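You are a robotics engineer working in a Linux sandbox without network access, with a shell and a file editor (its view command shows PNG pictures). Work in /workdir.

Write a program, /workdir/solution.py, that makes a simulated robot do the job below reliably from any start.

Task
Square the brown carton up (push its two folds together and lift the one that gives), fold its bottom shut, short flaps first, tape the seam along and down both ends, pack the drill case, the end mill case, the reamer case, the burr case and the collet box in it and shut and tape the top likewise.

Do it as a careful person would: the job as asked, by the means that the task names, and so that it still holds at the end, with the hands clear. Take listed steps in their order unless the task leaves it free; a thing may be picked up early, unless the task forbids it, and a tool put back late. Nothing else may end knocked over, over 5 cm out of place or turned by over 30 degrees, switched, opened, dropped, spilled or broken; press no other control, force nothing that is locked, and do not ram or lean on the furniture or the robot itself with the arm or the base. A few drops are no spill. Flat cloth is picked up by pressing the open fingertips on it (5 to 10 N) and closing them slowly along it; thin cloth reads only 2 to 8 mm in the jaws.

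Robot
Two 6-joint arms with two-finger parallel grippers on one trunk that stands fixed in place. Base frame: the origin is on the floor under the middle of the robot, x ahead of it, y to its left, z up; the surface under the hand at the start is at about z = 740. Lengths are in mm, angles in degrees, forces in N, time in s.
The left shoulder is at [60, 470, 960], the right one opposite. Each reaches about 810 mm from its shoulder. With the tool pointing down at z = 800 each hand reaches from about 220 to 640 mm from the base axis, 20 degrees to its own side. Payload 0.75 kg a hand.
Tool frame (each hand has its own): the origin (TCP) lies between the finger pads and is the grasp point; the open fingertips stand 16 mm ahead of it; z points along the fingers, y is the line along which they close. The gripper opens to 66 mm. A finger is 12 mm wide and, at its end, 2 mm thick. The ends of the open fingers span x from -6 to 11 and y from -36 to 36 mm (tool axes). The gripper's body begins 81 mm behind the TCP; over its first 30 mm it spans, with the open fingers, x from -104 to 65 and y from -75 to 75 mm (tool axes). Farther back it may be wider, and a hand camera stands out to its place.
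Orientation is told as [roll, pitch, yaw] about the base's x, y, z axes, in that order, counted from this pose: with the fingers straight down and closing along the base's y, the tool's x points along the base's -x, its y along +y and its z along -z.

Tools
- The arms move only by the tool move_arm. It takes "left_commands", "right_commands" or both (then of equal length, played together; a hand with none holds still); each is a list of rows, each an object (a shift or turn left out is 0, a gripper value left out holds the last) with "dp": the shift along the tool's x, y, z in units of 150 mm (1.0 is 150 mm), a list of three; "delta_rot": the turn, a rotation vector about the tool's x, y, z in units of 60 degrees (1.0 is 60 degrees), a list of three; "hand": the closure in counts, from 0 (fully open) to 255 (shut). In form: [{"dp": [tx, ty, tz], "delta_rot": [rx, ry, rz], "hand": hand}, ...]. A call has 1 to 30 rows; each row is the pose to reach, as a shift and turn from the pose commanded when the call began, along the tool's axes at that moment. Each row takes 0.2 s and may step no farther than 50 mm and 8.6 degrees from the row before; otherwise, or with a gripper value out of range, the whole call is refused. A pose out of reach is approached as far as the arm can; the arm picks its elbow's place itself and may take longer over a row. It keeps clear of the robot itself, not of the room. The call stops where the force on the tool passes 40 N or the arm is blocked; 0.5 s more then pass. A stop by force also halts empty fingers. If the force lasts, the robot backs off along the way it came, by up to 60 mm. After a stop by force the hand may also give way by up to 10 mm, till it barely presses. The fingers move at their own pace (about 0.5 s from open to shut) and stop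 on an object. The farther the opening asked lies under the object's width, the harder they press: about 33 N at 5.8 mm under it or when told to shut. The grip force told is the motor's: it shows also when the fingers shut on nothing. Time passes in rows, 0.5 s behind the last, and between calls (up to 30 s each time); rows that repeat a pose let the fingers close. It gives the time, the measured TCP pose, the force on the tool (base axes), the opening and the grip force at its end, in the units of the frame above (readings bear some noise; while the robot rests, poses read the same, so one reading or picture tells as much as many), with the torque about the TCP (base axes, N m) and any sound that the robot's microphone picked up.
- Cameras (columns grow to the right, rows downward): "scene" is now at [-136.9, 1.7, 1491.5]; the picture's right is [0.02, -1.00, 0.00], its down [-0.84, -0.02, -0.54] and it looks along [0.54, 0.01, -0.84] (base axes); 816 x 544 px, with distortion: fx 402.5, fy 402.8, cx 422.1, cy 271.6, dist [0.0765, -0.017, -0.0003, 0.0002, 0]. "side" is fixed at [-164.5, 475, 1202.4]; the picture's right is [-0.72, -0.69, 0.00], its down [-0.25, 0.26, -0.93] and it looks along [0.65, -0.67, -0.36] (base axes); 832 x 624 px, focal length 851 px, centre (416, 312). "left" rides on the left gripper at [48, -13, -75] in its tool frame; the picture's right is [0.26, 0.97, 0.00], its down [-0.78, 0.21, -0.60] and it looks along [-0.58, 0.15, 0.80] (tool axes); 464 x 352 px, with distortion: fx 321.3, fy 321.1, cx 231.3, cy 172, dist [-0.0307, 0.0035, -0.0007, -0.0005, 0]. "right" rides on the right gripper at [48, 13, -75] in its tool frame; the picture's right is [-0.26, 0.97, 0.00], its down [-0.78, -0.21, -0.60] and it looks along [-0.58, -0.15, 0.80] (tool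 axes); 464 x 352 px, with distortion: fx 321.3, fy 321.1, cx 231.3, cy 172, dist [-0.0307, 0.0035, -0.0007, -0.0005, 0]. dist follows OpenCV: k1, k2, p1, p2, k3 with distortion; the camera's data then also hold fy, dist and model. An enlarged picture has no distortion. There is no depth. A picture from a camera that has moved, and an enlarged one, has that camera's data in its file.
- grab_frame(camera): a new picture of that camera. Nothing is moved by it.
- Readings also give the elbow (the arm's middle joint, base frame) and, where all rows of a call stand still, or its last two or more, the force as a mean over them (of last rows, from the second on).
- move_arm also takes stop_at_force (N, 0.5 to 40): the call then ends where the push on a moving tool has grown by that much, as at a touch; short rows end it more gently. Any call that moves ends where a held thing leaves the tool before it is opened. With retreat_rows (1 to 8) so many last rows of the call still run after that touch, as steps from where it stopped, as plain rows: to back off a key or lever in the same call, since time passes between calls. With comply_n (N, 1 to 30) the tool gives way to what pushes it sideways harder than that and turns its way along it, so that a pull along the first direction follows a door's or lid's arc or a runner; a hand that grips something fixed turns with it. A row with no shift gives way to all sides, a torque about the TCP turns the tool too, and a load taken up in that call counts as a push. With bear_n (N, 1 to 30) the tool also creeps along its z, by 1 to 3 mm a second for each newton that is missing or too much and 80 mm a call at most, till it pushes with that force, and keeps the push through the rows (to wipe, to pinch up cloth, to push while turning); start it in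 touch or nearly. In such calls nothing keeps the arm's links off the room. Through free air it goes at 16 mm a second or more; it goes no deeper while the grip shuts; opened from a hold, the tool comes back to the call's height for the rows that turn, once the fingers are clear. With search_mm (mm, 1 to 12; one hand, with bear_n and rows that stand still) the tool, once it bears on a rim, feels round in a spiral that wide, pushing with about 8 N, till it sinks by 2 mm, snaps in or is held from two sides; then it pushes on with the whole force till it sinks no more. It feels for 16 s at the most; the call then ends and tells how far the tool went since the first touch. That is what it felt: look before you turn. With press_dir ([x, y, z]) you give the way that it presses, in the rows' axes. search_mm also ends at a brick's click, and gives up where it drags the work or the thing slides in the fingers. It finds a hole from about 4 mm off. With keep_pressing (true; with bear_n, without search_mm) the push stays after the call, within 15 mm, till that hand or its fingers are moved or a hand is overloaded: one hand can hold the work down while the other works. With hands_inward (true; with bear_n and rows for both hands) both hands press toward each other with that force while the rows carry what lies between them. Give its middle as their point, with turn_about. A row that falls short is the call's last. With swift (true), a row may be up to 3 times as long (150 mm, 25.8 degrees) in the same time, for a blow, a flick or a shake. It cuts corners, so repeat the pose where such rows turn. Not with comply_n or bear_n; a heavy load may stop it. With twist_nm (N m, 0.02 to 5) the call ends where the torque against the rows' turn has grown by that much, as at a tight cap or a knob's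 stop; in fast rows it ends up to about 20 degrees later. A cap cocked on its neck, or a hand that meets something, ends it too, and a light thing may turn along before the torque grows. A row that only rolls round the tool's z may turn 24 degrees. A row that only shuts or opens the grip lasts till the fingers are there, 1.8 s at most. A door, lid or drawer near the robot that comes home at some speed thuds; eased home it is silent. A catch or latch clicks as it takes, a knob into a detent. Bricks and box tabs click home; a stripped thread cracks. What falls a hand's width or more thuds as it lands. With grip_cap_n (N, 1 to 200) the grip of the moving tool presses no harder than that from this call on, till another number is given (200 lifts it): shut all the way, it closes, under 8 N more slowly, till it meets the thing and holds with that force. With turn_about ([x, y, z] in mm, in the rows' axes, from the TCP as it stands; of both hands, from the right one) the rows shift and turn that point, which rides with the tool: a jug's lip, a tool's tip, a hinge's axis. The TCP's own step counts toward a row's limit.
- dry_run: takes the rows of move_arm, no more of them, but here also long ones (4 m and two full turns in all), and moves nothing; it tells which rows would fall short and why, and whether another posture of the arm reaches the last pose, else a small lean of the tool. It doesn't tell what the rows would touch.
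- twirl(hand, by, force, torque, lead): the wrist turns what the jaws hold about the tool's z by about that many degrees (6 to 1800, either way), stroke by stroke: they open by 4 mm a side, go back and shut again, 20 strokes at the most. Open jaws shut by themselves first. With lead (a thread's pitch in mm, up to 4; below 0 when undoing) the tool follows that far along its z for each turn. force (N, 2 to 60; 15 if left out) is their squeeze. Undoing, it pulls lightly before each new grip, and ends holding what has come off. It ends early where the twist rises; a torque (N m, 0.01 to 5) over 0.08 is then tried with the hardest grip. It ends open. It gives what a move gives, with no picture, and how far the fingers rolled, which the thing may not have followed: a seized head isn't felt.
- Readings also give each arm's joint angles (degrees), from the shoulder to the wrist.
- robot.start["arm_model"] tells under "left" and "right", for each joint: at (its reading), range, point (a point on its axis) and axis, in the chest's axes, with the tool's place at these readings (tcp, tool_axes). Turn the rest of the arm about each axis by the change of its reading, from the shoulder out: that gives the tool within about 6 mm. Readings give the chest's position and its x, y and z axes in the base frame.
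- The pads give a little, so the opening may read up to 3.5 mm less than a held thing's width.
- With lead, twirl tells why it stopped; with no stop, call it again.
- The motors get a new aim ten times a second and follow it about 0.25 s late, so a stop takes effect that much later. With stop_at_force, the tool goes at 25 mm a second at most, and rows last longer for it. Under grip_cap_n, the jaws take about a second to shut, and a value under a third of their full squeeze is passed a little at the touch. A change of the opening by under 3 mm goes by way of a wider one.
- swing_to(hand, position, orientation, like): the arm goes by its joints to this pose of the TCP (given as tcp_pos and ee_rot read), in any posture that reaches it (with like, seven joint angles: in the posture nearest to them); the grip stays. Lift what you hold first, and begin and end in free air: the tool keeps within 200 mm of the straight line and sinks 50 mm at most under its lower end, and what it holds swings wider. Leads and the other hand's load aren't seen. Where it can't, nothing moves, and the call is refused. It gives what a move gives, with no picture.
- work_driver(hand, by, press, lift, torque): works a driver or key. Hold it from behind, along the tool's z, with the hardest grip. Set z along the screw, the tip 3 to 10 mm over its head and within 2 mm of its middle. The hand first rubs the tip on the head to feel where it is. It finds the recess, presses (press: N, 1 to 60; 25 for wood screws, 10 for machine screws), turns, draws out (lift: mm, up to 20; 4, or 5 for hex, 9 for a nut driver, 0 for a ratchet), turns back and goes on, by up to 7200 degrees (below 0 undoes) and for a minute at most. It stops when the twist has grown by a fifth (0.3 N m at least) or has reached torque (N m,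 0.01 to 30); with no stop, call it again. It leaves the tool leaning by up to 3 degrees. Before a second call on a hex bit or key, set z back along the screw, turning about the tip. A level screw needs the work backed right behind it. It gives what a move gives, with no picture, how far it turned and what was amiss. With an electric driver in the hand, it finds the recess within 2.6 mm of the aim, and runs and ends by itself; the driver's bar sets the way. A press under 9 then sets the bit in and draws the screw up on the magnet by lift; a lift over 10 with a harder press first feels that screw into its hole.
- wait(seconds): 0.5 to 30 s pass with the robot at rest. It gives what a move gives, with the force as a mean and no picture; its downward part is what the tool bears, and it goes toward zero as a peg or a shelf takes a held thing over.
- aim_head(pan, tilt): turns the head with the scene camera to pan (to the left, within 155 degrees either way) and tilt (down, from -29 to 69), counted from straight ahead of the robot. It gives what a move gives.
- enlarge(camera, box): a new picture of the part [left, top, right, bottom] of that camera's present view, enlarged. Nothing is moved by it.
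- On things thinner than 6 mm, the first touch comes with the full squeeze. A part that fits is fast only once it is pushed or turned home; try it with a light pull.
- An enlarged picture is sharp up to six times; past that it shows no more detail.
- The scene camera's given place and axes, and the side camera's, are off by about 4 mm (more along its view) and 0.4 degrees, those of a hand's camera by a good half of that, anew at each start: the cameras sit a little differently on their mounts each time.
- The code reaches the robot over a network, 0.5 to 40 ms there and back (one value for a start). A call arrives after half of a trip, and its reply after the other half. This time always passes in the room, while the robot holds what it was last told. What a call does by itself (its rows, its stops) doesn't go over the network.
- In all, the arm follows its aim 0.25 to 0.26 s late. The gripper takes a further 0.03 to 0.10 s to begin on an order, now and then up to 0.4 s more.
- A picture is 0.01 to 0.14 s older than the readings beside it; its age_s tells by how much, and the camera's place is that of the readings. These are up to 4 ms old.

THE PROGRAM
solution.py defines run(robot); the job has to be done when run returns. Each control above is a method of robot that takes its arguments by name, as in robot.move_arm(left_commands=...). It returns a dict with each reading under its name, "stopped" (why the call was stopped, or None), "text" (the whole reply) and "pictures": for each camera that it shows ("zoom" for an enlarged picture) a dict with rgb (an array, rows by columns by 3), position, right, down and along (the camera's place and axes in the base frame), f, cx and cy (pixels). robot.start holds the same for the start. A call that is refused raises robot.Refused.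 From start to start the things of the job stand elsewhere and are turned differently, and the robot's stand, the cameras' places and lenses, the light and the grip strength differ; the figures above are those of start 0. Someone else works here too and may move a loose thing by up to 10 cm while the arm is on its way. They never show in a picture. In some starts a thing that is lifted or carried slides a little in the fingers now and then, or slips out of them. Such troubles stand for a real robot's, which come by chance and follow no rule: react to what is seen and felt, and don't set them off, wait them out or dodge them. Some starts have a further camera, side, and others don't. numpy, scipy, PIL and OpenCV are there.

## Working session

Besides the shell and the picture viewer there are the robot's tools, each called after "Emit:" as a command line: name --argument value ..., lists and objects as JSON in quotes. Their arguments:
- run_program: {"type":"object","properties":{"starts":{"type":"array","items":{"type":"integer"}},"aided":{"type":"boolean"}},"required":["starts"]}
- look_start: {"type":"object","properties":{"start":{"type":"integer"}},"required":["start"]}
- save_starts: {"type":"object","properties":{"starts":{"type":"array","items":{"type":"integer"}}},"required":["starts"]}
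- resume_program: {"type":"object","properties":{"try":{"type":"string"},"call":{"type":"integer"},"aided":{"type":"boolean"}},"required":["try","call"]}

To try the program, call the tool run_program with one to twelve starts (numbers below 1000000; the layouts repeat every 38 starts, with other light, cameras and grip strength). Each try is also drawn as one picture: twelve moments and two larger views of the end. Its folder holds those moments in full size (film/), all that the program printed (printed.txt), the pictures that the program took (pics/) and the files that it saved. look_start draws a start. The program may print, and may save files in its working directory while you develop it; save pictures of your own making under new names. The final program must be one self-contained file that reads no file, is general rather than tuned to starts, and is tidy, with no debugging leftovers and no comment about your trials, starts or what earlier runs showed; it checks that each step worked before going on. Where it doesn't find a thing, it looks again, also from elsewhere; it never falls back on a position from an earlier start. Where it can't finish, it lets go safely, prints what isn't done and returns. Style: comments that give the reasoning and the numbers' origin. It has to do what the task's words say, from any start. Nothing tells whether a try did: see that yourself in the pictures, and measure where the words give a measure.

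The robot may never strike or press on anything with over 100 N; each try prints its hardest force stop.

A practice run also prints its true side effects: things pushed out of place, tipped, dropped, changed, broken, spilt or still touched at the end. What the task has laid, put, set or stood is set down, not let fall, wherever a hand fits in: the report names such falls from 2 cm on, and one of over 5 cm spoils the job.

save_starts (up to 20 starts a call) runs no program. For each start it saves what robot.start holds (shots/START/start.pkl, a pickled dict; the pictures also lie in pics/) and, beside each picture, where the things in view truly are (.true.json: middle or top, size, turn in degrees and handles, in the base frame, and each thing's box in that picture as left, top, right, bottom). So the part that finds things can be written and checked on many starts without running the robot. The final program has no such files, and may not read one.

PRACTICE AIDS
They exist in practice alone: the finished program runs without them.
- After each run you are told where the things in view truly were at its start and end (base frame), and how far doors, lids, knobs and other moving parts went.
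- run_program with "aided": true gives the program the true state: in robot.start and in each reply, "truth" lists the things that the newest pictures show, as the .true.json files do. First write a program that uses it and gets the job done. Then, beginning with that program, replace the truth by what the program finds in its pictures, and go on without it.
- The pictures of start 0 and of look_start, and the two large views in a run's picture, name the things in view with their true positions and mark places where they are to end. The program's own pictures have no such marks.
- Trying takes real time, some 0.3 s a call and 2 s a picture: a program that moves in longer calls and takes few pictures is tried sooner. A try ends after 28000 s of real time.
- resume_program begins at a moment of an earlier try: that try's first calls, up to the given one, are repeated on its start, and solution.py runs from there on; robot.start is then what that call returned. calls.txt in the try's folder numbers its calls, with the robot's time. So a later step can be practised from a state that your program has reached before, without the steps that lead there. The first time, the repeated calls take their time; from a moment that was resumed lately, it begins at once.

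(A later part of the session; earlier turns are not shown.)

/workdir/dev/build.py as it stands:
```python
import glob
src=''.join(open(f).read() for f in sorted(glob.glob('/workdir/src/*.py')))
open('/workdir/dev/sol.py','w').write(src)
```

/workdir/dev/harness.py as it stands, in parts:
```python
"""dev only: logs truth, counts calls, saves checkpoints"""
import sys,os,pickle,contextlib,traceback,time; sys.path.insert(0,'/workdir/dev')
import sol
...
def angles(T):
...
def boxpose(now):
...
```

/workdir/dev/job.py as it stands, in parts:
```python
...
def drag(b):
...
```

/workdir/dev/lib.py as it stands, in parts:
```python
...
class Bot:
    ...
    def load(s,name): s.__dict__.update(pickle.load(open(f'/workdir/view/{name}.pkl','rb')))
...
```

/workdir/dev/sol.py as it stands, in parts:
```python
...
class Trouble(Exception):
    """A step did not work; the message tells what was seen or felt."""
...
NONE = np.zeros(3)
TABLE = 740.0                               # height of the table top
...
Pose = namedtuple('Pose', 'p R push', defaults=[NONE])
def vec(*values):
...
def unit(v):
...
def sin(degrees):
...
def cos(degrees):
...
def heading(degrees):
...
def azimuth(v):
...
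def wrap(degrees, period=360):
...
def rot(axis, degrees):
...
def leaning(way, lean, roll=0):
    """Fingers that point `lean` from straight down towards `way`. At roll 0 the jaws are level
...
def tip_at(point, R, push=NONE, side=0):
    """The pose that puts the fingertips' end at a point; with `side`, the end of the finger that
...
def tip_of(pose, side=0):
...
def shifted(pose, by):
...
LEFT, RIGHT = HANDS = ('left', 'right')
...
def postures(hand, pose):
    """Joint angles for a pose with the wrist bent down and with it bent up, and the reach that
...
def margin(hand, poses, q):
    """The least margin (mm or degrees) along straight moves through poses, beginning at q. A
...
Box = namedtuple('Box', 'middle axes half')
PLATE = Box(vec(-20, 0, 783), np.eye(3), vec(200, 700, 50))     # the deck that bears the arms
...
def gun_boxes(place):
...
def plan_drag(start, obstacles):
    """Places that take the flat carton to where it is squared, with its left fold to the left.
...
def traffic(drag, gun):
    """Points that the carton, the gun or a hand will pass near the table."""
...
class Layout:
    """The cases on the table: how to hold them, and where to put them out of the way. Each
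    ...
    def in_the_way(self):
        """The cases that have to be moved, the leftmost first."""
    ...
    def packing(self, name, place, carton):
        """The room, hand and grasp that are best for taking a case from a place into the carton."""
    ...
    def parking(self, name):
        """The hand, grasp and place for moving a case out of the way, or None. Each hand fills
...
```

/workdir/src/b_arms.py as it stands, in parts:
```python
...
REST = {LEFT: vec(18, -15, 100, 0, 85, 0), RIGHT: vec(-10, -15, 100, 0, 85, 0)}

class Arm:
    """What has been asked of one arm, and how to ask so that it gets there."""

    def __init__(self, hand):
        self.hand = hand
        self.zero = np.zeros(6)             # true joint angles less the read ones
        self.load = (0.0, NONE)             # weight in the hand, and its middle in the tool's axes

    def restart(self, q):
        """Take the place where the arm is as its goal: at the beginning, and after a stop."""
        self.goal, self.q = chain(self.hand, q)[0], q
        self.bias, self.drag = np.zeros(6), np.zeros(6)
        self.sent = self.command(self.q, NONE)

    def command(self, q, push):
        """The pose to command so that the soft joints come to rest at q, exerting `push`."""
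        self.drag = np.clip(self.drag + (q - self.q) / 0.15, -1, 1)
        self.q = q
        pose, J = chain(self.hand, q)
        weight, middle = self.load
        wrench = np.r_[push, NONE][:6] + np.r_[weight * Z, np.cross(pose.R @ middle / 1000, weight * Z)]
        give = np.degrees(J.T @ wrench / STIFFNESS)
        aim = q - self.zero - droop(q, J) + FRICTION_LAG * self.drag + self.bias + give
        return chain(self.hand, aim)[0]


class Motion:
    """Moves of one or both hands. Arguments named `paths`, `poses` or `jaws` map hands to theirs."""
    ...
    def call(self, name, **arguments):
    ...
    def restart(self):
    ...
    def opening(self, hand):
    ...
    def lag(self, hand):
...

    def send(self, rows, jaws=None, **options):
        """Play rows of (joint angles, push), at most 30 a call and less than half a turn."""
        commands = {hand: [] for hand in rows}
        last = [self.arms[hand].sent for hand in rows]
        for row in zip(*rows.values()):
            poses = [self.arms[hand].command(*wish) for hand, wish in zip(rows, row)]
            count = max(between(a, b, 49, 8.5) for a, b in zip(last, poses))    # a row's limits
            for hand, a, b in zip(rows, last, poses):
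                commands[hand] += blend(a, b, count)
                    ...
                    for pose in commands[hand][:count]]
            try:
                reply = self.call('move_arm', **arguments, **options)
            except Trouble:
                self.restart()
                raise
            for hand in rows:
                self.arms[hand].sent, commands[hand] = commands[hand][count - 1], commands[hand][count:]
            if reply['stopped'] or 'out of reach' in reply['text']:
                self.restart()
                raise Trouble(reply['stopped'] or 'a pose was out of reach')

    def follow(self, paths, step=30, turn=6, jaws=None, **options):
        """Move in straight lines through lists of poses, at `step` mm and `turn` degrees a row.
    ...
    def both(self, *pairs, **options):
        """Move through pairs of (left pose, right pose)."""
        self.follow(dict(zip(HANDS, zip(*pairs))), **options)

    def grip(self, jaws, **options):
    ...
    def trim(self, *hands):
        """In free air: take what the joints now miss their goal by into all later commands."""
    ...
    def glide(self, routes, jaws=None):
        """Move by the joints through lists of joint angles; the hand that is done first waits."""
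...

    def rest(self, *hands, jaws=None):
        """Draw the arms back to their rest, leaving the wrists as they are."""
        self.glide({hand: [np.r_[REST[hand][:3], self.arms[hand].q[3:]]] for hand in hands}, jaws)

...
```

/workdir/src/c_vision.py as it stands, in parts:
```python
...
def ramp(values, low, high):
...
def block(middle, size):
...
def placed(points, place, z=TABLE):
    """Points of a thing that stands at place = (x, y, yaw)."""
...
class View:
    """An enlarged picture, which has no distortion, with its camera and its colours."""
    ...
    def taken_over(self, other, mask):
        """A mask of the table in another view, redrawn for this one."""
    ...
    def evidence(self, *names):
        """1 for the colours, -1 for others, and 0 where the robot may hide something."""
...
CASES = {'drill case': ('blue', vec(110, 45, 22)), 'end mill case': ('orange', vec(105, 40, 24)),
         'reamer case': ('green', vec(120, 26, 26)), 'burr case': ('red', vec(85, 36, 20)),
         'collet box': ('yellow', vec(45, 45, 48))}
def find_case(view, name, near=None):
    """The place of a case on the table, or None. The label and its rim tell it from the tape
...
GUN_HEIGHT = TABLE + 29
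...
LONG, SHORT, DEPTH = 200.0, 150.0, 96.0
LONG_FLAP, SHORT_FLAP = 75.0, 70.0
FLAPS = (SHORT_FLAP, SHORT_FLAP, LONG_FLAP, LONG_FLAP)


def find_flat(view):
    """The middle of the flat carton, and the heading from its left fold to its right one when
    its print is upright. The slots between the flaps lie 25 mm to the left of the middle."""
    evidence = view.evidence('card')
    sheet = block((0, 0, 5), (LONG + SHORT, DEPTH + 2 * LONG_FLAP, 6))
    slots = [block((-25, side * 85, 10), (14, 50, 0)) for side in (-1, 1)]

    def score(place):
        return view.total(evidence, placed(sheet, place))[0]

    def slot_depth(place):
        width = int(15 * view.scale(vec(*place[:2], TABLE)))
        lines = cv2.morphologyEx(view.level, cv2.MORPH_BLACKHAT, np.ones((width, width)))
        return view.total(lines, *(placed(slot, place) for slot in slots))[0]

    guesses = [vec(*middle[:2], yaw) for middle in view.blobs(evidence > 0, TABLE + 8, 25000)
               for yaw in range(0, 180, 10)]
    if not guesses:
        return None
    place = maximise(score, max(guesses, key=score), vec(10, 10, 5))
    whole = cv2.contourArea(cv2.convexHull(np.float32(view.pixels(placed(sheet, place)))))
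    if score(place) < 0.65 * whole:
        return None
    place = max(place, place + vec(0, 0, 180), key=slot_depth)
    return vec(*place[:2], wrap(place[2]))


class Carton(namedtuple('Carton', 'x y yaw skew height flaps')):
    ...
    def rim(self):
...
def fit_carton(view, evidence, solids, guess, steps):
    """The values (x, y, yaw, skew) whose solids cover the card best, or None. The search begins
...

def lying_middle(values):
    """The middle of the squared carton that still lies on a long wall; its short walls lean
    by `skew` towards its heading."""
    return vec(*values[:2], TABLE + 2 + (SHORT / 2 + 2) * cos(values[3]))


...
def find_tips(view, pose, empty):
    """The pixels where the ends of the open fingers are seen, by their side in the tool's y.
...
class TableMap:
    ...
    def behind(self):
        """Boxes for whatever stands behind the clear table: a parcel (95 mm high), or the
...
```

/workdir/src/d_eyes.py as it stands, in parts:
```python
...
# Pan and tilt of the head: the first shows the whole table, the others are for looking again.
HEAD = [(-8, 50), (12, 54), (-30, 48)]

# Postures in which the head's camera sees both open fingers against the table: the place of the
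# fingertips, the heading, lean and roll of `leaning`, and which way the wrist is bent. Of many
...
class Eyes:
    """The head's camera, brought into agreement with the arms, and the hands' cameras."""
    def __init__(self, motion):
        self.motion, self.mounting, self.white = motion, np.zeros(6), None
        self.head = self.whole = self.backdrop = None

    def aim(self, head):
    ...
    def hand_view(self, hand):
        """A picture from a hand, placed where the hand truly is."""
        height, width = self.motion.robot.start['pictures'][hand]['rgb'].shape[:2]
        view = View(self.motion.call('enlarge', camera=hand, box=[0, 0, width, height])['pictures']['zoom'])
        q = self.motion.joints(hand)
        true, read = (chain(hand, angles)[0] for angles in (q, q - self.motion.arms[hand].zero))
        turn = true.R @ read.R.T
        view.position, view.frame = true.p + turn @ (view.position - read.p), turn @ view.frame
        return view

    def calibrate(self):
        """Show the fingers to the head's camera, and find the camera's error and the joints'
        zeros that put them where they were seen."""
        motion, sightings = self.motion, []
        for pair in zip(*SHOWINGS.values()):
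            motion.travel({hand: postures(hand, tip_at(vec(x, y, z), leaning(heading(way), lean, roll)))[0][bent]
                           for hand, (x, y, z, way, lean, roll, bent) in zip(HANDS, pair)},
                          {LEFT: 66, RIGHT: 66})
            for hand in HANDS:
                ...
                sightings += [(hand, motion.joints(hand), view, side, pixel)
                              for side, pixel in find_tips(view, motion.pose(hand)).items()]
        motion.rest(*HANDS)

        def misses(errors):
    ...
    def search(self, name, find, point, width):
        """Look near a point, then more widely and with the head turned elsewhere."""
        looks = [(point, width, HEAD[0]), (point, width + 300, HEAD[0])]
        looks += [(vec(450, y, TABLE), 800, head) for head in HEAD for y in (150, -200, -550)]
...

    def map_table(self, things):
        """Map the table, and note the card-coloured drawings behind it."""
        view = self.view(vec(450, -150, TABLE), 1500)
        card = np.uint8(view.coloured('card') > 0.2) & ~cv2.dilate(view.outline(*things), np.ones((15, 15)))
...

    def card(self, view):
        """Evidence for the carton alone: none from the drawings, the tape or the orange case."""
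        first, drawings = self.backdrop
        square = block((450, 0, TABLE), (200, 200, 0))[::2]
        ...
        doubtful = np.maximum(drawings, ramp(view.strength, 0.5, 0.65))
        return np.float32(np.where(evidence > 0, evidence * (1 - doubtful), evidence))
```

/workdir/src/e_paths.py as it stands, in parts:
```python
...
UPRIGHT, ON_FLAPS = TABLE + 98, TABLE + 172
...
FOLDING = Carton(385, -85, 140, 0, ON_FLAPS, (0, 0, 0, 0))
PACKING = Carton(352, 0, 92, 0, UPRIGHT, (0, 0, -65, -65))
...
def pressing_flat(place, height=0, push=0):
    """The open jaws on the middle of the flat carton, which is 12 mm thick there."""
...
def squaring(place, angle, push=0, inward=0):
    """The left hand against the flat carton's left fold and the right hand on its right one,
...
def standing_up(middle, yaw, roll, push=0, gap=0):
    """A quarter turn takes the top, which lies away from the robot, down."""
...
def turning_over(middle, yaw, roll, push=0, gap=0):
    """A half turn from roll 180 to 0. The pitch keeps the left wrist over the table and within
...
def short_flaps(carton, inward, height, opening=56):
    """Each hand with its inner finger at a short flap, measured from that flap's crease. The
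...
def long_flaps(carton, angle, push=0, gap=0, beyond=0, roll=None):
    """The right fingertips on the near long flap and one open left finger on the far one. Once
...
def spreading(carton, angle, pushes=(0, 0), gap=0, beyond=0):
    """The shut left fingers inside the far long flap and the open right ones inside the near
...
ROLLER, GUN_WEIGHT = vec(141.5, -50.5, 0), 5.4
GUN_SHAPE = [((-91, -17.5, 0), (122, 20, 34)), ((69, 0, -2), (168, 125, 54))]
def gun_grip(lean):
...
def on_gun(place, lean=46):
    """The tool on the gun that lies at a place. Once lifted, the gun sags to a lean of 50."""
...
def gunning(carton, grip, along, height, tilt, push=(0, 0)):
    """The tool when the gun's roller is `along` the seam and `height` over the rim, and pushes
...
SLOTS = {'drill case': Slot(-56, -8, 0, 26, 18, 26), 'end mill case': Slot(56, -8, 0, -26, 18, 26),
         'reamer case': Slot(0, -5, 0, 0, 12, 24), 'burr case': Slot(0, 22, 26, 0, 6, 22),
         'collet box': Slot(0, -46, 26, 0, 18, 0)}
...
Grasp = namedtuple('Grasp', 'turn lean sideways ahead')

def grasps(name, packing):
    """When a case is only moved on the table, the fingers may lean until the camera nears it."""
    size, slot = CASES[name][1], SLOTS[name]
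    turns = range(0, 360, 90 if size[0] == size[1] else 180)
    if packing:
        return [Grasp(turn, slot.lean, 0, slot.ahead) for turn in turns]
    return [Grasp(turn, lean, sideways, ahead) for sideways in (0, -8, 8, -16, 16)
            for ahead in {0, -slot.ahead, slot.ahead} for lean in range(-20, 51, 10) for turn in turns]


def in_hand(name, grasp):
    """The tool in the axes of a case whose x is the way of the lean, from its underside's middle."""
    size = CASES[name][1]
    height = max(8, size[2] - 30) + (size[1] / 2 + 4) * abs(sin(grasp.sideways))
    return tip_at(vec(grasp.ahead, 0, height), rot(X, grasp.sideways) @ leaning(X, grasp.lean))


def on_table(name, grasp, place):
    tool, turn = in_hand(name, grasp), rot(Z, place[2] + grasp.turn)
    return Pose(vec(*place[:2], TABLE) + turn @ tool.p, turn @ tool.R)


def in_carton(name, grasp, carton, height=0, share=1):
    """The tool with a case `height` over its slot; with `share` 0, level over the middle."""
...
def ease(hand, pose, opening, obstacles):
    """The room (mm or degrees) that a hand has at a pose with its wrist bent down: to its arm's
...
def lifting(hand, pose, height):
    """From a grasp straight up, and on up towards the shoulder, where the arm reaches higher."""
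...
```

```bash
cd /workdir; python3 - <<'E'
s=open('src/e_paths.py').read()
a=s.index("def grasps"); b=s.index("def on_table")
s=s[:a]+'''def grasps(name, packing):
    """When a case is only moved on the table, the fingers may lean until the camera nears it,
    and sideways until one is 3 mm over the table and the other 6 mm under the lid."""
    size, slot = CASES[name][1], SLOTS[name]
    turns = range(0, 360, 90 if size[0] == size[1] else 180)
    if packing:
        return [Grasp(turn, slot.lean, 0, slot.ahead) for turn in turns]
    most = min(24, np.degrees((size[2] - 9) / (size[1] + 16)))
    return [Grasp(turn, lean, k * most, ahead) for k in (0, -0.5, 0.5, -1, 1)
            for ahead in {0, -slot.ahead, slot.ahead} for lean in range(-20, 51, 10) for turn in turns]


def in_hand(name, grasp):
    """The tool in the axes of a case whose x is the way of the lean, from its underside's middle."""
    size = CASES[name][1]
    height = max(8, size[2] - 30, 3 + (size[1] / 2 + 8) * abs(sin(grasp.sideways)))
    return tip_at(vec(grasp.ahead, 0, height), rot(X, grasp.sideways) @ leaning(X, grasp.lean))


'''+s[b:]
open('src/e_paths.py','w').write(s)

s=open('src/b_arms.py').read()
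a=s.index("    def rest(self"); 
s=s[:a]+'''    def folded(self, hand):
        """The arm drawn back and up in its own plane."""
        q = self.arms[hand].q
        return np.r_[q[0], REST[hand][1:3], q[3:]]

    def rest(self, *hands, jaws=None):
        """Draw the arms back to their rest, leaving the wrists as they are."""
        self.glide({hand: [self.folded(hand), np.r_[REST[hand][:3], self.arms[hand].q[3:]]]
                    for hand in hands}, jaws)

    def travel(self, targets, jaws=None):
        """Go to joint angles by way of the rest, where the wrist has room to turn. It bends from
        one side to the other with both of its rolls still, which takes it straight through its
        singularity."""
        routes = {}
        for hand, target in targets.items():
            q, arm = self.arms[hand].q, REST[hand][:3]
            route = [self.folded(hand), np.r_[arm, q[3], np.copysign(max(abs(q[4]), 30), q[4]), q[5]]]
            if q[4] * target[4] < 0:
                route.append(np.r_[arm, target[3], np.copysign(30, q[4]), target[5]])
            routes[hand] = route + [np.r_[arm, target[3:]], np.r_[target[0], arm[1:], target[3:]], target]
        self.glide(routes, jaws)

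    def begin(self, paths, jaws=None):
        """Travel to the first poses of paths, in the postures that can follow them best."""
        targets = {}
        for hand, poses in paths.items():
            options = [(margin(hand, poses, q), q) for q in postures(hand, poses[0])[0]]
            spare, targets[hand] = max(options, key=lambda option: min(option[0], 12) + (option[1][4] > 0))
            if spare < 0:
                raise Trouble(f'the {hand} hand cannot work at {np.round(poses[-1].p)}')
        self.travel(targets, jaws)
        self.trim(*paths)

    def settle(self, *hands):
        """In free air: take up what the joints miss their goal by."""
        self.trim(*hands)
        self.follow({hand: [self.goal(hand)] for hand in hands})

    def lift(self, hand, by, **options):
        self.move(hand, shifted(self.goal(hand), by), **options)
'''
s=s.replace('''class Arm:''','''def by_hand(pairs):
    """Pairs of (left pose, right pose) as each hand's path."""
    return dict(zip(HANDS, zip(*pairs)))


class Arm:''')
s=s.replace('''        """Move through pairs of (left pose, right pose)."""
        self.follow(dict(zip(HANDS, zip(*pairs))), **options)''','''        self.follow(by_hand(pairs), **options)''')
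s=s.replace("""            if reply['stopped'] or 'out of reach' in reply['text']:
                self.restart()""","""            stopped = reply['stopped'] and not (loose and 'left the tool' in reply['stopped'])
            if stopped or 'out of reach' in reply['text']:
                self.restart()""").replace("def send(self, rows, jaws=None, **options):","def send(self, rows, jaws=None, loose=False, **options):")
open('src/b_arms.py','w').write(s)

s=open('src/d_eyes.py').read()
s=s.replace("self.head = self.whole = self.backdrop = None","""self.head = self.whole = self.backdrop = None
        self.sizes = {hand: motion.robot.start['pictures'][hand]['rgb'].shape[1::-1] for hand in HANDS}""")
s=s.replace("""        height, width = self.motion.robot.start['pictures'][hand]['rgb'].shape[:2]
        view = View(self.motion.call('enlarge', camera=hand, box=[0, 0, width, height])['pictures']['zoom'])""",
"""        view = View(self.motion.call('enlarge', camera=hand, box=[0, 0, *self.sizes[hand]])['pictures']['zoom'])""")
s=s.replace("motion, sightings = self.motion, []\n","motion, sightings, empty = self.motion, [], self.view(*WHOLE_TABLE)\n").replace("find_tips(view, motion.pose(hand))","find_tips(view, motion.pose(hand), empty)")
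s=s.replace("self.view(vec(450, -150, TABLE), 1500)","self.view(*WHOLE_TABLE)").replace("HEAD = [(-8, 50), (12, 54), (-30, 48)]\n","HEAD = [(-8, 50), (12, 54), (-30, 48)]\nWHOLE_TABLE = vec(450, -150, TABLE), 1500\n")
a=s.index("        first, drawings = self.backdrop"); b=s.index("        return np.float32(np.where")
s=s[:a]+'''        evidence = view.evidence('card')
        doubtful = np.maximum(view.taken_over(*self.backdrop), ramp(view.strength, 0.5, 0.65))
'''+s[b:]
s=s.replace("""looks = [(point, width, HEAD[0]), (point, width + 300, HEAD[0])]""","""looks = [(point, width, HEAD[0]), (point, width + 300, HEAD[0])]""")
open('src/d_eyes.py','w').write(s)
s=open('src/c_vision.py').read()
s=s.replace('''def lying_middle''','''def find_flat_again(view, evidence, guess):
    values = fit_carton(view, evidence, lambda x: [placed(SHEET, x)], np.r_[guess, 0], vec(10, 10, 5, 1))
    return None if values is None else values[:3]


def lying_middle''')
s=s.replace("    sheet = block((0, 0, 5), (LONG + SHORT, DEPTH + 2 * LONG_FLAP, 6))\n","").replace("placed(sheet,","placed(SHEET,")
s=s.replace("FLAPS = (SHORT_FLAP, SHORT_FLAP, LONG_FLAP, LONG_FLAP)\n","FLAPS = (SHORT_FLAP, SHORT_FLAP, LONG_FLAP, LONG_FLAP)\nSHEET = block((0, 0, 5), (LONG + SHORT, DEPTH + 2 * LONG_FLAP, 6))      # all of it, lying flat\n")
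open('src/c_vision.py','w').write(s)
E
cat > src/g_job.py <<'E'


# ---------------------------------------------------------------------------------------------
# The job

def moved(before, after, limit=12):
    """Whether two sightings (x, y, yaw, ...) differ by more than sightings do."""
    return np.hypot(*np.subtract(after[:2], before[:2])) > limit or abs(wrap(after[2] - before[2])) > 8


class Job:
    """Each step begins with a look and ends with a check, so that it can be tried again."""

    def __init__(self, robot):
        self.motion = Motion(robot)
        self.eyes = Eyes(self.motion)
        self.layout = self.flat = self.drag = self.lying = self.carton = self.gun = None
        self.grip = gun_grip(50)

    # Looking

    def look_at_case(self, name, near=vec(460, 80, 0), width=800):
        point = vec(*near[:2], TABLE)
        return self.eyes.search(name, lambda view: find_case(view, name, point), point, width)

    def look_at_gun(self, near, width=550):
        return self.eyes.search('tape gun', find_gun, vec(*near[:2], GUN_HEIGHT), width)

    def look_for(self, find, guess, height):
        return self.eyes.search('carton', lambda view: find(view, self.eyes.card(view), guess),
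                                vec(*guess[:2], height), 560)

    def look_at_flat(self):
        self.flat = self.look_for(find_flat_again, self.flat, TABLE)
        return self.flat

    def look_at_lying(self):
        self.lying = self.look_for(find_lying, self.lying, TABLE + SHORT / 2)
        return self.lying

    def look(self, **expected):
        self.carton = self.look_for(find_standing, self.carton._replace(**expected), self.carton.height - 40)
        return self.carton

    def approach(self, look, route, jaws):
        """Bring the hands to the start of a route over a thing. It may have been moved meanwhile,
        so look again from there; the first, unhindered look counts if the two agree."""
        found = look()
        for _ in range(3):
            self.motion.begin(route(found), jaws)
            if not moved(found, look()):
                return found
            self.motion.rest(*HANDS)
            found = look()
        raise Trouble('the work does not stay in its place')

    def survey(self):
        motion, eyes = self.motion, self.eyes
        motion.glide({hand: [motion.folded(hand), REST[hand]] for hand in HANDS})
        eyes.calibrate()
        cases = {name: self.look_at_case(name) for name in CASES}
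        self.flat = eyes.search('flat carton', find_flat, vec(420, -270, TABLE), 800)
        self.gun = self.look_at_gun(vec(480, -570), 750)
        table = eyes.map_table([placed(block(size * Z / 2, size), cases[name]) for name, (_, size) in CASES.items()]
                               + [placed(block(*part), self.gun, GUN_HEIGHT) for part in GUN_SHAPE]
                               + [placed(SHEET, self.flat)])
        fixed = [PLATE] + gun_boxes(self.gun) + table.behind()
        self.drag = plan_drag(self.flat, fixed)
        self.layout = Layout(table, fixed, traffic(self.drag, self.gun))
        self.layout.cases = cases

    # The cases

    def pick(self, name, hand, grasp, height):
        """Take a case and lift it. The hand's camera has the last look, from a little behind."""
        motion, cases, width = self.motion, self.layout.cases, CASES[name][1][1]
        place = cases[name]
        pose = on_table(name, grasp, place)
        hover = shifted(lifting(hand, pose, 80)[-1], -45 * heading(place[2] + grasp.turn))
        if ease(hand, hover, width + 16, self.layout.fixed) < 0:
            hover = lifting(hand, pose, 100)[-1]
        motion.travel({hand: postures(hand, hover)[0][0]}, {hand: width + 16})
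        motion.trim(hand)
        seen = find_case(self.eyes.hand_view(hand), name, vec(*place[:2], TABLE))
        if seen is None:
            motion.rest(hand)
            seen = self.look_at_case(name, place, 400)
            motion.travel({hand: postures(hand, hover)[0][0]})
        period = 360 / len(grasps(name, packing=True))
        cases[name] = seen = vec(*seen[:2], place[2] + wrap(seen[2] - place[2], period))
        if moved(place, seen * (1, 1, 0) + place * Z):
            raise Trouble(f'the {name} has been moved')
        path = lifting(hand, on_table(name, grasp, seen), height)
        motion.move(hand, path[1])
        motion.settle(hand)
        motion.move(hand, path[0], step=10)
        motion.grip({hand: 0}, grip_cap_n=200)
        self.check_held(name, hand)
        motion.move(hand, *path[1:], step=20)
        self.check_held(name, hand)

    def check_held(self, name, hand):
        if not -6 < self.motion.opening(hand) - CASES[name][1][1] < 4:
            raise Trouble(f'the {name} is not squarely in the jaws ({self.motion.opening(hand)} mm)')

    def set_down(self, name, hand, path, opening):
        """Carry the case to the first pose of a path, and on till it bears on what is under it."""
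        motion = self.motion
        motion.glide({hand: [postures(hand, path[0])[0][0]]})
        motion.trim(hand)
        motion.move(hand, *path[1:-1], step=15)
        motion.settle(hand)
        self.check_held(name, hand)
        motion.move(hand, path[-1]._replace(push=-1.5 * Z), step=6)
        motion.grip({hand: CASES[name][1][1] + opening})
        motion.move(hand, *path[-2::-1], step=20)
        motion.rest(hand)

    def park(self):
        """Move one case that lies in the way; tells whether there was one."""
        layout, flat = self.layout, Box(vec(*self.flat[:2], TABLE), rot(Z, self.flat[2]), vec(175, 123, 12))
        names, fixed = layout.in_the_way(), layout.fixed
        layout.fixed = fixed + [flat]
        name, move = next(((name, move) for name in names if (move := layout.parking(name))), (None, None))
        layout.fixed = fixed
        if names and not move:
            raise Trouble(f'there is no room to move the {names[0]} out of the way')
        if move:
            hand, grasp, place = move
            self.pick(name, hand, grasp, 100)
            self.set_down(name, hand, lifting(hand, on_table(name, grasp, place), 100)[::-1], 16)
            layout.cases[name] = self.look_at_case(name, place, 400)
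        return bool(move)

    def clear_table(self):
        for _ in range(3 * len(CASES)):
            if not self.park():
                return
        raise Trouble('the cases could not be moved out of the way')

    def pack(self, name):
        carton, layout = self.look(), self.layout
        layout.cases[name] = self.look_at_case(name, layout.cases[name], 400)
        room, hand, grasp = layout.packing(name, layout.cases[name], carton)
        if room < -8:
            raise Trouble(f'the {name} cannot be taken from where it lies')
        self.pick(name, hand, grasp, 190)
        self.set_down(name, hand, [in_carton(name, grasp, carton, *how)
                                   for how in ((175, 0), (60, 0.8), (30, 1), (0, 1))], 8)
        del layout.cases[name]

    # The carton

    def place_flat(self):
        """Drag the flat carton under the open right fingertips, pressed on with 6 N."""
        motion, end = self.motion, self.drag[-1]

        def places(start):
            start = vec(*start[:2], wrap(start[2] + 90) - 90)
            return [start, vec(*self.drag[1][:2], start[2]), *self.drag[2:]]

        start = self.approach(self.look_at_flat, lambda start: {
            RIGHT: [pressing_flat(start, 70)] + [pressing_flat(place) for place in places(start)]}, {RIGHT: 66})
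        motion.move(RIGHT, pressing_flat(start, 15))
        motion.settle(RIGHT)
        motion.move(RIGHT, *(pressing_flat(place, push=6) for place in places(start)), step=6, turn=2)
        motion.move(RIGHT, pressing_flat(end), pressing_flat(end, 70))
        motion.rest(RIGHT)
        self.flat = self.eyes.search('flat carton', find_flat, vec(*end[:2], TABLE), 560)
        if moved(end, self.flat, 20):
            raise Trouble('the flat carton did not follow the fingers')

    def square_up(self):
        """Push the folds together till the right one gives, lift it, and take the carton as far
        past square as it springs back."""
        motion = self.motion

        def beside(place, height):
            left, right = squaring(place, 0)
            return shifted(left, height * Z), shifted(right, 22 * heading(place[2]) + max(height, 4.5) * Z)

        # Angle and push: the fold gives at 14 N, and the push is eased as the leverage grows.
        rise = [(2, 6), (3, 12), (5, 14), (10, 14), (20, 12), (35, 8), (50, 6), (65, 5), (80, 4), (95, 3)]
        place = self.approach(self.look_at_flat, lambda place: by_hand(
            [beside(place, 80)] + [squaring(place, angle) for angle, _ in rise]), {LEFT: 0, RIGHT: 0})
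        way = heading(place[2])
        motion.both(beside(place, 20))
        motion.settle(*HANDS)
        motion.both(beside(place, 0), step=5)
        motion.lift(RIGHT, -22 * way, step=5)
        motion.both(*(squaring(place, *how) for how in rise), step=8)
        # From here the right fingertips' friction holds the carton, and the left make way.
        motion.move(RIGHT, squaring(place, 98, inward=8)[1])
        motion.move(LEFT, *(shifted(motion.goal(LEFT), up * Z - back * way) for back, up in ((30, 15), (150, 165))))
        motion.move(RIGHT, *(squaring(place, angle, inward=inward)[1] for angle, inward in (
            (106, 6), (114, 4.5), (122, 3), (130, 1), (137, 1), (125, 1), (112, 1), (100, 1),
            (90, -2), (80, -2), (70, -2))), step=10)
        motion.lift(RIGHT, 50 * way + 30 * Z)
        motion.rest(*HANDS)
        self.lying = vec(*(vec(*place[:2], 0) - 70 * way)[:2], place[2], 11)
        if abs(self.look_at_lying()[3]) > 25:
            raise Trouble('the carton has not stayed square')

    def carry_carton(self, look, route, jaws):
        """Take the carton between the hands with 10 N, along a route of (middle, yaw, roll)."""

    def stand_up(self):
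        """Turn the carton onto its top flaps, so that its bottom is uppermost."""
        motion, high = self.motion, vec(*FOLDING[:2], TABLE + 165)

        def route(lying):
            middle, yaw = lying_middle(lying), lying[2] + 180
            way = [standing_up(middle + 120 * Z, yaw, 0, gap=70), standing_up(middle, yaw, 0, gap=25),
                   standing_up(middle, yaw, 0), standing_up(middle, yaw, 0, 10)]
            way += [standing_up(middle + k * (high - middle), yaw, roll, 10)
                    for k, roll in ((0.3, 5), (0.6, 15), (1, 45))]
            return way + [standing_up(high, yaw + k * wrap(FOLDING.yaw - yaw), 45 + 45 * k, 10)
                          for k in (0.25, 0.5, 0.75, 1)]

        way = route(self.approach(self.look_at_lying, lambda lying: by_hand(route(lying)), {LEFT: 60, RIGHT: 0}))
        motion.both(way[1])
        motion.settle(*HANDS)
        motion.both(*way[2:4], step=8)
        motion.both(*way[4:], step=12, turn=4)
        middle = FOLDING.rim - 50 * Z
        motion.both(*(standing_up(middle, FOLDING.yaw, 90, *how) for how in ((10, 0), (0, 3), (0, 20))), step=8)
        left, right = standing_up(middle + 168 * Z, FOLDING.yaw, 90, gap=45)
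        motion.both((tip_at(tip_of(left), rot(FOLDING.across, -35) @ left.R), right))
        motion.rest(*HANDS)
        self.carton = FOLDING
        self.look()

    def fold_short_flaps(self, depth, seconds):
        """Bend both short flaps in at once and press them down inside, since a crease keeps only
        part of its bend. In the empty carton the jaws then pinch each against its wall."""
        motion = self.motion
        arc = [(48 * sin(angle) - 4 * cos(angle), 48 * cos(angle)) for angle in range(0, 91, 15)]
        way = [(-40, 110), (-22, 48), *arc, (44, -18), (36, -depth)]
        carton = self.approach(self.look, lambda carton: by_hand(short_flaps(carton, *how) for how in way),
                               {LEFT: 56, RIGHT: 56})
        motion.both(short_flaps(carton, *way[1]))
        motion.settle(*HANDS)
        motion.both(*(short_flaps(carton, *how) for how in way[2:]), step=8)
        if carton.height == ON_FLAPS:
            for _ in range(2):
                # The jaws' gap at which the flap stands 19 degrees off its wall.
                motion.grip({hand: 3.5 + 0.34 * (carton.height - 3 - tip_of(motion.pose(hand))[2])
                             for hand in HANDS}, grip_cap_n=15, loose=True)
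        motion.call('wait', seconds=seconds)
        motion.grip({LEFT: 56, RIGHT: 56}, grip_cap_n=200, loose=True)
        motion.both(*(short_flaps(carton, *how) for how in ((40, 0), (30, 60), (-30, 110))), step=15)
        motion.rest(*HANDS)
        self.look(flaps=(70, 70) + carton.flaps[2:])

    def fold_long_flaps(self):
        """Bend both long flaps in at once; the left hand then keeps them down alone."""
        motion = self.motion

        def route(carton):
            first = min(0, min(carton.flaps[2:]) - 25) if min(carton.flaps[2:]) < -20 else 0
            way = [long_flaps(carton, first, gap=20, beyond=50), long_flaps(carton, first, gap=20 if first == 0 else 0)]
            way.insert(0, [shifted(pose, 50 * Z) for pose in way[0]])
            return way + [long_flaps(carton, angle, np.interp(angle, [0, 15], [2, 7]))
                          for angle in np.linspace(first, 90, int((90 - first) / 15) + 1)]

        carton = self.carton = self.approach(self.look, lambda carton: by_hand(
            route(carton) + [long_flaps(carton, 90, roll=0)]), {LEFT: 60, RIGHT: 0})
        way = route(carton)
        motion.both(*way[1:3])
        motion.settle(*HANDS)
        motion.both(*way[3:], step=6)
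        motion.move(LEFT, *(long_flaps(carton, 90, 8, roll=roll)[0] for roll in (-40, -20, 0)), turn=4)
        motion.lift(RIGHT, 80 * Z + 40 * carton.across)
        motion.rest(RIGHT)

    # The tape gun

    def fetch_gun(self):
        motion = self.motion
        self.gun = self.approach(lambda: self.look_at_gun(self.gun), lambda place: {
            RIGHT: [shifted(on_gun(place), height * Z) for height in (110, 0)]}, {RIGHT: 50})
        pose = on_gun(self.gun)
        motion.move(RIGHT, shifted(pose, 40 * Z))
        motion.settle(RIGHT)
        motion.move(RIGHT, pose, step=10)
        motion.grip({RIGHT: 0}, grip_cap_n=200)
        if not 17 < motion.opening(RIGHT) < 28:
            raise Trouble(f'the gun\'s handle is not squarely in the jaws ({motion.opening(RIGHT)} mm)')
        motion.arms[RIGHT].load = GUN_WEIGHT, self.grip.R.T @ vec(80, 10, 0)
        motion.move(RIGHT, shifted(pose, 40 * Z), step=8)
        motion.move(RIGHT, shifted(pose, 110 * Z))

    def roller(self):
        """Where the gun's roller is: along the seam, and over the rim."""
        pose = self.motion.pose(RIGHT)
        point = pose.p + pose.R @ self.grip.R.T @ (ROLLER - self.grip.p) - self.carton.rim
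        return point @ self.carton.along, point[2]

    def roll(self, *way, step=6):
        self.motion.move(RIGHT, *(gunning(self.carton, self.grip, *how) for how in way), step=step, turn=3)

    def tape(self):
        """Press the tape on 55 mm down the right end, roll up and along the seam, down the left
        end, and tilt the gun till its blade cuts. The roller's radius is 14 mm."""
        motion, carton = self.motion, self.carton
        motion.travel({RIGHT: postures(RIGHT, gunning(carton, self.grip, -170, 20, 285))[0][0]})
        self.roll((-150, -50, 282), step=20)
        motion.settle(RIGHT)
        self.roll((-135, -55, 282), (-116, -55, 282), (-116, -55, 282, (7, 0)), (-116, -15, 282, (7, 2)),
                  (-116, 2, 282, (6, 3)), (-112, 12, 282, (5, 1)), (-103, 15, 280, (4, -2)),
                  (-90, 14, 279, (4, -5)), (-20, 14, 276, (3, -7)))
        # The tape now holds the flaps, and the left hand leaves the seam to hold the carton.
        motion.lift(LEFT, 30 * Z + 10 * carton.along)
        press = tip_at(carton.rim + 10 * carton.along - 55 * carton.across + 2 * Z,
                       leaning(-heading(carton.yaw - 55), 40, -90))
        motion.move(LEFT, shifted(press, 35 * Z), jaw=0)
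        motion.move(LEFT, press, press._replace(push=-12 * Z), step=10)
        self.roll(*((along, 14, tilt, (3, -7)) for along, tilt in ((20, 262), (45, 235), (70, 208), (80, 208))))
        # The carton's end is felt: the roller drops over it.
        level = self.roller()[1]
        for along in range(97, 155, 7):
            self.roll((along, 14, 208, (3, -7)))
            if self.roller()[1] < level - 7:
                break
        along = self.roller()[0] + 4
        self.roll((along, level - 16, 208, (-1, -6)), (along, level - 24, 208, (-6, -5)))
        self.roll((self.roller()[0], level - 66, 208, (-7, -4)))
        along, height = self.roller()
        self.roll(*((along, height, tilt, (-7, -1)) for tilt in (220, 235, 250)), (along + 35, height, 250))
        self.roll((150, 60, 255), step=20)
        motion.lift(LEFT, 40 * Z)
        motion.rest(LEFT)
        self.roll((0, 70, 275), step=30)

    def return_gun(self):
        motion, pose = self.motion, on_gun(self.gun)
        motion.travel({RIGHT: postures(RIGHT, shifted(pose, 110 * Z))[0][0]})
        motion.move(RIGHT, shifted(pose, 40 * Z))
        motion.settle(RIGHT)
        pose = Pose(placed(self.grip.p, self.gun, GUN_HEIGHT), rot(Z, self.gun[2]) @ self.grip.R)
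        motion.move(RIGHT, shifted(pose, 12 * Z), step=5)
        motion.arms[RIGHT].load = 0.0, NONE
        motion.move(RIGHT, pose, step=3)
        motion.grip({RIGHT: 50})
        motion.lift(RIGHT, 30 * Z - 50 * pose.R[:, 2])
        motion.rest(RIGHT)

    def turn_over(self):
        """Turn the carton onto its taped bottom, at the place for packing."""
        motion, high = self.motion, vec(*(FOLDING.rim + PACKING.rim)[:2] / 2, TABLE + 175)

        def route(carton):
            middle, yaw = carton.rim - DEPTH / 2 * Z, carton.yaw
            way = [turning_over(middle + 120 * Z, yaw, 180, gap=60), turning_over(middle, yaw, 180, gap=25),
                   turning_over(middle, yaw, 180), turning_over(middle, yaw, 180, 10),
                   turning_over(vec(*middle[:2], high[2]), yaw, 180, 10)]
            way += [turning_over(high, np.interp(roll, [120, 180], [PACKING.yaw, yaw]), roll, 10)
                    for roll in range(160, -1, -20)]
            return way + [turning_over(PACKING.rim - 8 * Z, PACKING.yaw, 0, 10)]

        self.carton = self.carton._replace(flaps=(90,) * 4)
        way = route(self.approach(self.look, lambda carton: by_hand(route(carton)), {LEFT: 60, RIGHT: 0}))
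        motion.both(way[1])
        motion.settle(*HANDS)
        motion.both(*way[2:4], step=8)
        motion.both(*way[4:], step=12, turn=4)
        self.leave(PACKING)
        self.carton = PACKING
        self.look(flaps=(0,) * 4)

    def leave(self, carton):
        middle = carton.rim - DEPTH / 2 * Z
        self.motion.both(turning_over(middle, carton.yaw, 0, 10), step=6)
        self.motion.both(*(turning_over(middle + 4 * Z, carton.yaw, 0, gap=gap) for gap in (3, 25)), step=8)
        self.motion.both(turning_over(middle + 180 * Z, carton.yaw, 0, gap=45))
        self.motion.rest(*HANDS)

    def spread_long_flaps(self):
        """Bend the long flaps outward, so that a hand fits in. Each hand pushes the harder the
        more it trails, which keeps the two in balance and the carton in its place."""
        motion = self.motion

        def route(carton):
            return ([spreading(carton, 0, gap=10, beyond=beyond) for beyond in (53, 0)]
                    + [spreading(carton, angle) for angle in range(0, 121, 15)])

        carton = self.approach(self.look, lambda carton: by_hand(route(carton)), {LEFT: 0, RIGHT: 64})
        motion.both(route(carton)[1])
        pushes = vec(4, 4)
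        for angle in range(10, 116, 15):
            poses = spreading(carton, angle, pushes)
            motion.both(poses, step=8)
            trail = vec(*(motion.lag(hand) @ unit(pose.push) for hand, pose in zip(HANDS, poses)))
            pushes = np.clip(pushes + 0.4 * trail, 3, 12)
        motion.call('wait', seconds=3)
        motion.both(*(spreading(carton, angle, gap=5) for angle in (100, 80, 60)),
                    spreading(carton, 30, gap=10, beyond=73), step=12)
        motion.rest(*HANDS)
        self.look(flaps=PACKING.flaps)

    def slide_back(self):
        """Slide the packed carton between the hands to the place for folding."""
        motion, goal = self.motion, FOLDING._replace(height=UPRIGHT)

        def route(carton):
            middle, yaw = carton.rim - DEPTH / 2 * Z, carton.yaw
            way = [turning_over(middle + 160 * Z, yaw, 0, gap=50), turning_over(middle, yaw, 0, gap=25),
                   turning_over(middle, yaw, 0), turning_over(middle, yaw, 0, 10)]
            return way + [turning_over(middle + k * (goal.rim - carton.rim), yaw + k * (goal.yaw - yaw), 0, 10)
                          for k in (0.25, 0.5, 0.75, 1)]

        way = route(self.approach(self.look, lambda carton: by_hand(route(carton)), {LEFT: 60, RIGHT: 0}))
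        motion.both(way[1])
        motion.settle(*HANDS)
        motion.both(*way[2:], step=8, turn=3)
        self.leave(goal)
        self.look(x=goal.x, y=goal.y, yaw=goal.yaw)

    def steps(self):
        sealing = [(self.fold_long_flaps,), (self.fetch_gun,), (self.tape,), (self.return_gun,)]
        return [(self.survey,), (self.clear_table,), (self.place_flat,), (self.square_up,), (self.stand_up,),
                (self.fold_short_flaps, 36, 1), *sealing, (self.turn_over,), (self.spread_long_flaps,),
                *((self.pack, name) for name in CASES), (self.slide_back,), (self.fold_short_flaps, 30, 25), *sealing]
E
python3 dev/build.py
grep -n "def enlarge" -r tools 2>/dev/null | head -2
cat >> dev/harness.py <<'E'
def report(spy,job,tag):
    v=job.eyes.view(vec(420,-60,800),620); b=boxpose(spy.now); print(f'== [{spy.n}] {tag} t={spy.clock:.0f} cpu={time.process_time():.0f} heard',job.motion.heard[-60:]); job.motion.heard=''
    print('   ',angles(spy.now)[2:]); 
    if b: print('    true',b[0],'yaw %.1f'%azimuth(b[1][:,0]),'up',b[1][:,1],'th',b[2],'| seen',np.array([*job.carton[:5],*job.carton.flaps]) if job.carton else job.lying if job.lying is not None else job.flat)
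def save(spy,job,i):
    r=job.motion.robot; job.motion.robot=None; pickle.dump((spy.n,i,job,spy.truth),open(f'ck{i}.pkl','wb')); job.motion.robot=r
def staged(resume=None,last=99,hook=None):
    @logged
    def run(spy):
        i=0
        if resume:
            spy.n,i,job,spy.truth=pickle.load(open(glob.glob('/workdir/runs/'+resume)[0],'rb')); job.motion.robot=spy; i+=1
        else: job=Job(spy)
        if hook: hook(spy,job)
        for i,(step,*args) in list(enumerate(job.steps()))[i:last+1]:
            try: step(*args)
            except Trouble as t:
                traceback.print_exc(limit=3,file=sys.stdout); report(spy,job,'FAILED'); return
            report(spy,job,f'{i} {step.__name__}{args}'); save(spy,job,i)
    return run
E
sed -i 's/^import sys,os,pickle/import glob,sys,os,pickle/' dev/harness.py
cat > solution.py <<'E'
import sys; sys.path.insert(0,'/workdir/dev')
from harness import *
run=staged()
E
python3 -c "import solution"
```

```text
(no output)
```

Emit:
run_program --starts '[34,20]' --aided true

```text
start 34: the program ran to its end; ended at 404 s after 158 calls; force stops 0; side effects: pk carton is still touched; pk carton left top is still touched; pk carton back bottom is still touched; pk carton front top is still touched; pk gun is still touched; picture: runs/047_start34/film.png
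truly, at the start (base frame, mm): brown carton middle [416.0, -64.0, 742.0], turned -77.0 degrees; drill case middle [472.0, 144.0, 751.0], turned -87.0 degrees; brown carton inside top [375.0, -74.0, 818.0], turned -77.0 degrees; end mill case middle [502.0, 323.0, 752.0], turned -127.0 degrees; reamer case middle [638.0, 231.0, 753.0], turned 14.0 degrees; burr case middle [320.0, 191.0, 750.0], turned -66.0 degrees; collet box middle [614.0, 320.0, 764.0], turned -37.0 degrees; brown carton left bottom flap middle [330.0, -58.0, 748.0], turned to 0.0 degrees (shut 90.0, open 0.0); brown carton front bottom flap middle [332.0, -84.0, 742.0], turned to 0.0 degrees (shut 90.0, open 0.0); brown carton back bottom flap middle [366.0, -230.0, 751.0], turned to 0.0 degrees (shut 90.0, open 0.0); brown carton left wall middle [411.0, -40.0, 748.0], turned to 2.0 degrees (shut 90.0, open 0.0); brown carton back wall middle [450.0, -210.0, 751.0], turned to 178.0 degrees (shut 90.0, open 0.0); brown carton left top flap middle [491.0, -21.0, 748.0], turned to 0.0 degrees (shut 90.0, open 0.0); brown carton front top flap middle [500.0, -45.0, 742.0], turned to 0.0 degrees (shut 90.0, open 0.0); brown carton back top flap middle [534.0, -191.0, 751.0], turned to 0.0 degrees (shut 90.0, open 0.0)
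truly, at the end (base frame, mm): brown carton middle [237.0, -165.0, 876.0], turned -53.0 degrees; drill case middle [472.0, 144.0, 751.0], turned -87.0 degrees; brown carton inside top [302.0, -119.0, 914.0], turned -53.0 degrees; end mill case middle [502.0, 323.0, 752.0], turned -127.0 degrees; reamer case middle [589.0, 207.0, 753.0], turned -90.0 degrees; burr case middle [320.0, 191.0, 750.0], turned -66.0 degrees; collet box middle [614.0, 320.0, 764.0], turned -37.0 degrees; brown carton back bottom flap middle [380.0, -59.0, 948.0], turned to -29.4 degrees (shut 90.0, open 0.0); brown carton back wall middle [359.0, -70.0, 868.0], turned to 89.1 degrees (shut 90.0, open 0.0); blue tape gun middle [415.0, -96.0, 1055.0], turned -32.0 degrees; brown carton left bottom flap middle [264.0, -66.0, 917.0], turned to 93.0 degrees (shut 90.0, open 0.0); brown carton right bottom flap middle [339.0, -169.0, 912.0], turned to 92.3 degrees (shut 90.0, open 0.0); brown carton front bottom flap middle [262.0, -150.0, 953.0], turned to 38.5 degrees (shut 90.0, open 0.0); brown carton left wall middle [237.0, -36.0, 877.0], turned to 90.9 degrees (shut 90.0, open 0.0); brown carton back top flap middle [351.0, -71.0, 782.0], turned to 2.5 degrees (shut 90.0, open 0.0); brown carton right wall middle [359.0, -199.0, 868.0], turned to 90.9 degrees (shut 90.0, open 0.0)
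truly, parts that move: brown carton left bottom flap turns from 90 (shut) to 0 (open) degrees: 0 at the start, 0 to 161.9 on the way, 93 at the end; brown carton front bottom flap turns from 90 (shut) to 0 (open) degrees: 0 at the start, -1.5 to 74.8 on the way, 38.5 at the end; brown carton back bottom flap turns from 90 (shut) to 0 (open) degrees: 0 at the start, -40.4 to 3.7 on the way, -29.4 at the end; brown carton left wall turns from 90 (shut) to 0 (open) degrees: 2 at the start, 2 to 97.1 on the way, 90.9 at the end; brown carton back wall turns from 90 (shut) to 0 (open) degrees: 178 at the start, 82.9 to 178 on the way, 89.1 at the end; brown carton left top flap turns from 90 (shut) to 0 (open) degrees: 0 at the start, 0 to 0 on the way, 0 at the end; brown carton front top flap turns from 90 (shut) to 0 (open) degrees: 0 at the start, 0 to 0.9 on the way, 0.5 at the end; brown carton back top flap turns from 90 (shut) to 0 (open) degrees: 0 at the start, -4.6 to 5.4 on the way, 2.5 at the end

start 20: the program ran to its end; ended at 265 s after 106 calls; force stops 0; side effects: none; picture: runs/047_start20/film.png
truly, at the start (base frame, mm): brown carton middle [437.0, -156.0, 742.0], turned -130.0 degrees; drill case middle [482.0, 215.0, 751.0], turned 62.0 degrees; brown carton inside top [405.0, -129.0, 818.0], turned -130.0 degrees; end mill case middle [334.0, 293.0, 752.0], turned 94.0 degrees; reamer case middle [476.0, 65.0, 753.0], turned -154.0 degrees; burr case middle [322.0, 144.0, 750.0], turned -131.0 degrees; collet box middle [603.0, 226.0, 764.0], turned 64.0 degrees; brown carton left bottom flap middle [390.0, -84.0, 748.0], turned to 0.0 degrees (shut 90.0, open 0.0); brown carton front bottom flap middle [371.0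, -100.0, 742.0], turned to 0.0 degrees (shut 90.0, open 0.0); brown carton left wall middle [453.0, -137.0, 748.0], turned to 2.0 degrees (shut 90.0, open 0.0); brown carton back bottom flap middle [274.0, -215.0, 751.0], turned to 0.0 degrees (shut 90.0, open 0.0); brown carton right bottom flap middle [261.0, -237.0, 744.0], turned to -0.0 degrees (shut 90.0, open 0.0); brown carton back wall middle [340.0, -271.0, 751.0], turned to 178.0 degrees (shut 90.0, open 0.0); brown carton left top flap middle [516.0, -190.0, 748.0], turned to 0.0 degrees (shut 90.0, open 0.0); brown carton front top flap middle [503.0, -211.0, 742.0], turned to 0.0 degrees (shut 90.0, open 0.0); brown carton back top flap middle [406.0, -326.0, 751.0], turned to 0.0 degrees (shut 90.0, open 0.0)
truly, at the end (base frame, mm): brown carton middle [438.0, -62.0, 742.0], turned -126.0 degrees; drill case middle [568.0, 361.0, 751.0], turned -90.0 degrees; brown carton inside top [404.0, -37.0, 818.0], turned -126.0 degrees; end mill case middle [334.0, 293.0, 752.0], turned 94.0 degrees; reamer case middle [507.0, 361.0, 753.0], turned 90.0 degrees; burr case middle [524.0, 242.0, 750.0], turned 91.0 degrees; collet box middle [603.0, 226.0, 764.0], turned 64.0 degrees; blue tape gun middle [449.0, -524.0, 769.0], turned 14.0 degrees
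truly, parts that move: brown carton left bottom flap turns from 90 (shut) to 0 (open) degrees: 0 at the start, 0 to 0 on the way, 0 at the end; brown carton front bottom flap turns from 90 (shut) to 0 (open) degrees: 0 at the start, 0 to 0.1 on the way, 0.1 at the end; brown carton left wall turns from 90 (shut) to 0 (open) degrees: 2 at the start, 2 to 2 on the way, 2 at the end; brown carton back bottom flap turns from 90 (shut) to 0 (open) degrees: 0 at the start, 0 to 0 on the way, 0 at the end; brown carton right bottom flap turns from 90 (shut) to 0 (open) degrees: -0 at the start, -0 to -0 on the way, -0 at the end; brown carton back wall turns from 90 (shut) to 0 (open) degrees: 178 at the start, 178 to 178 on the way, 178 at the end; brown carton left top flap turns from 90 (shut) to 0 (open) degrees: 0 at the start, 0 to 0 on the way, 0 at the end; brown carton front top flap turns from 90 (shut) to 0 (open) degrees: 0 at the start, 0 to 0.1 on the way, 0.1 at the end
```

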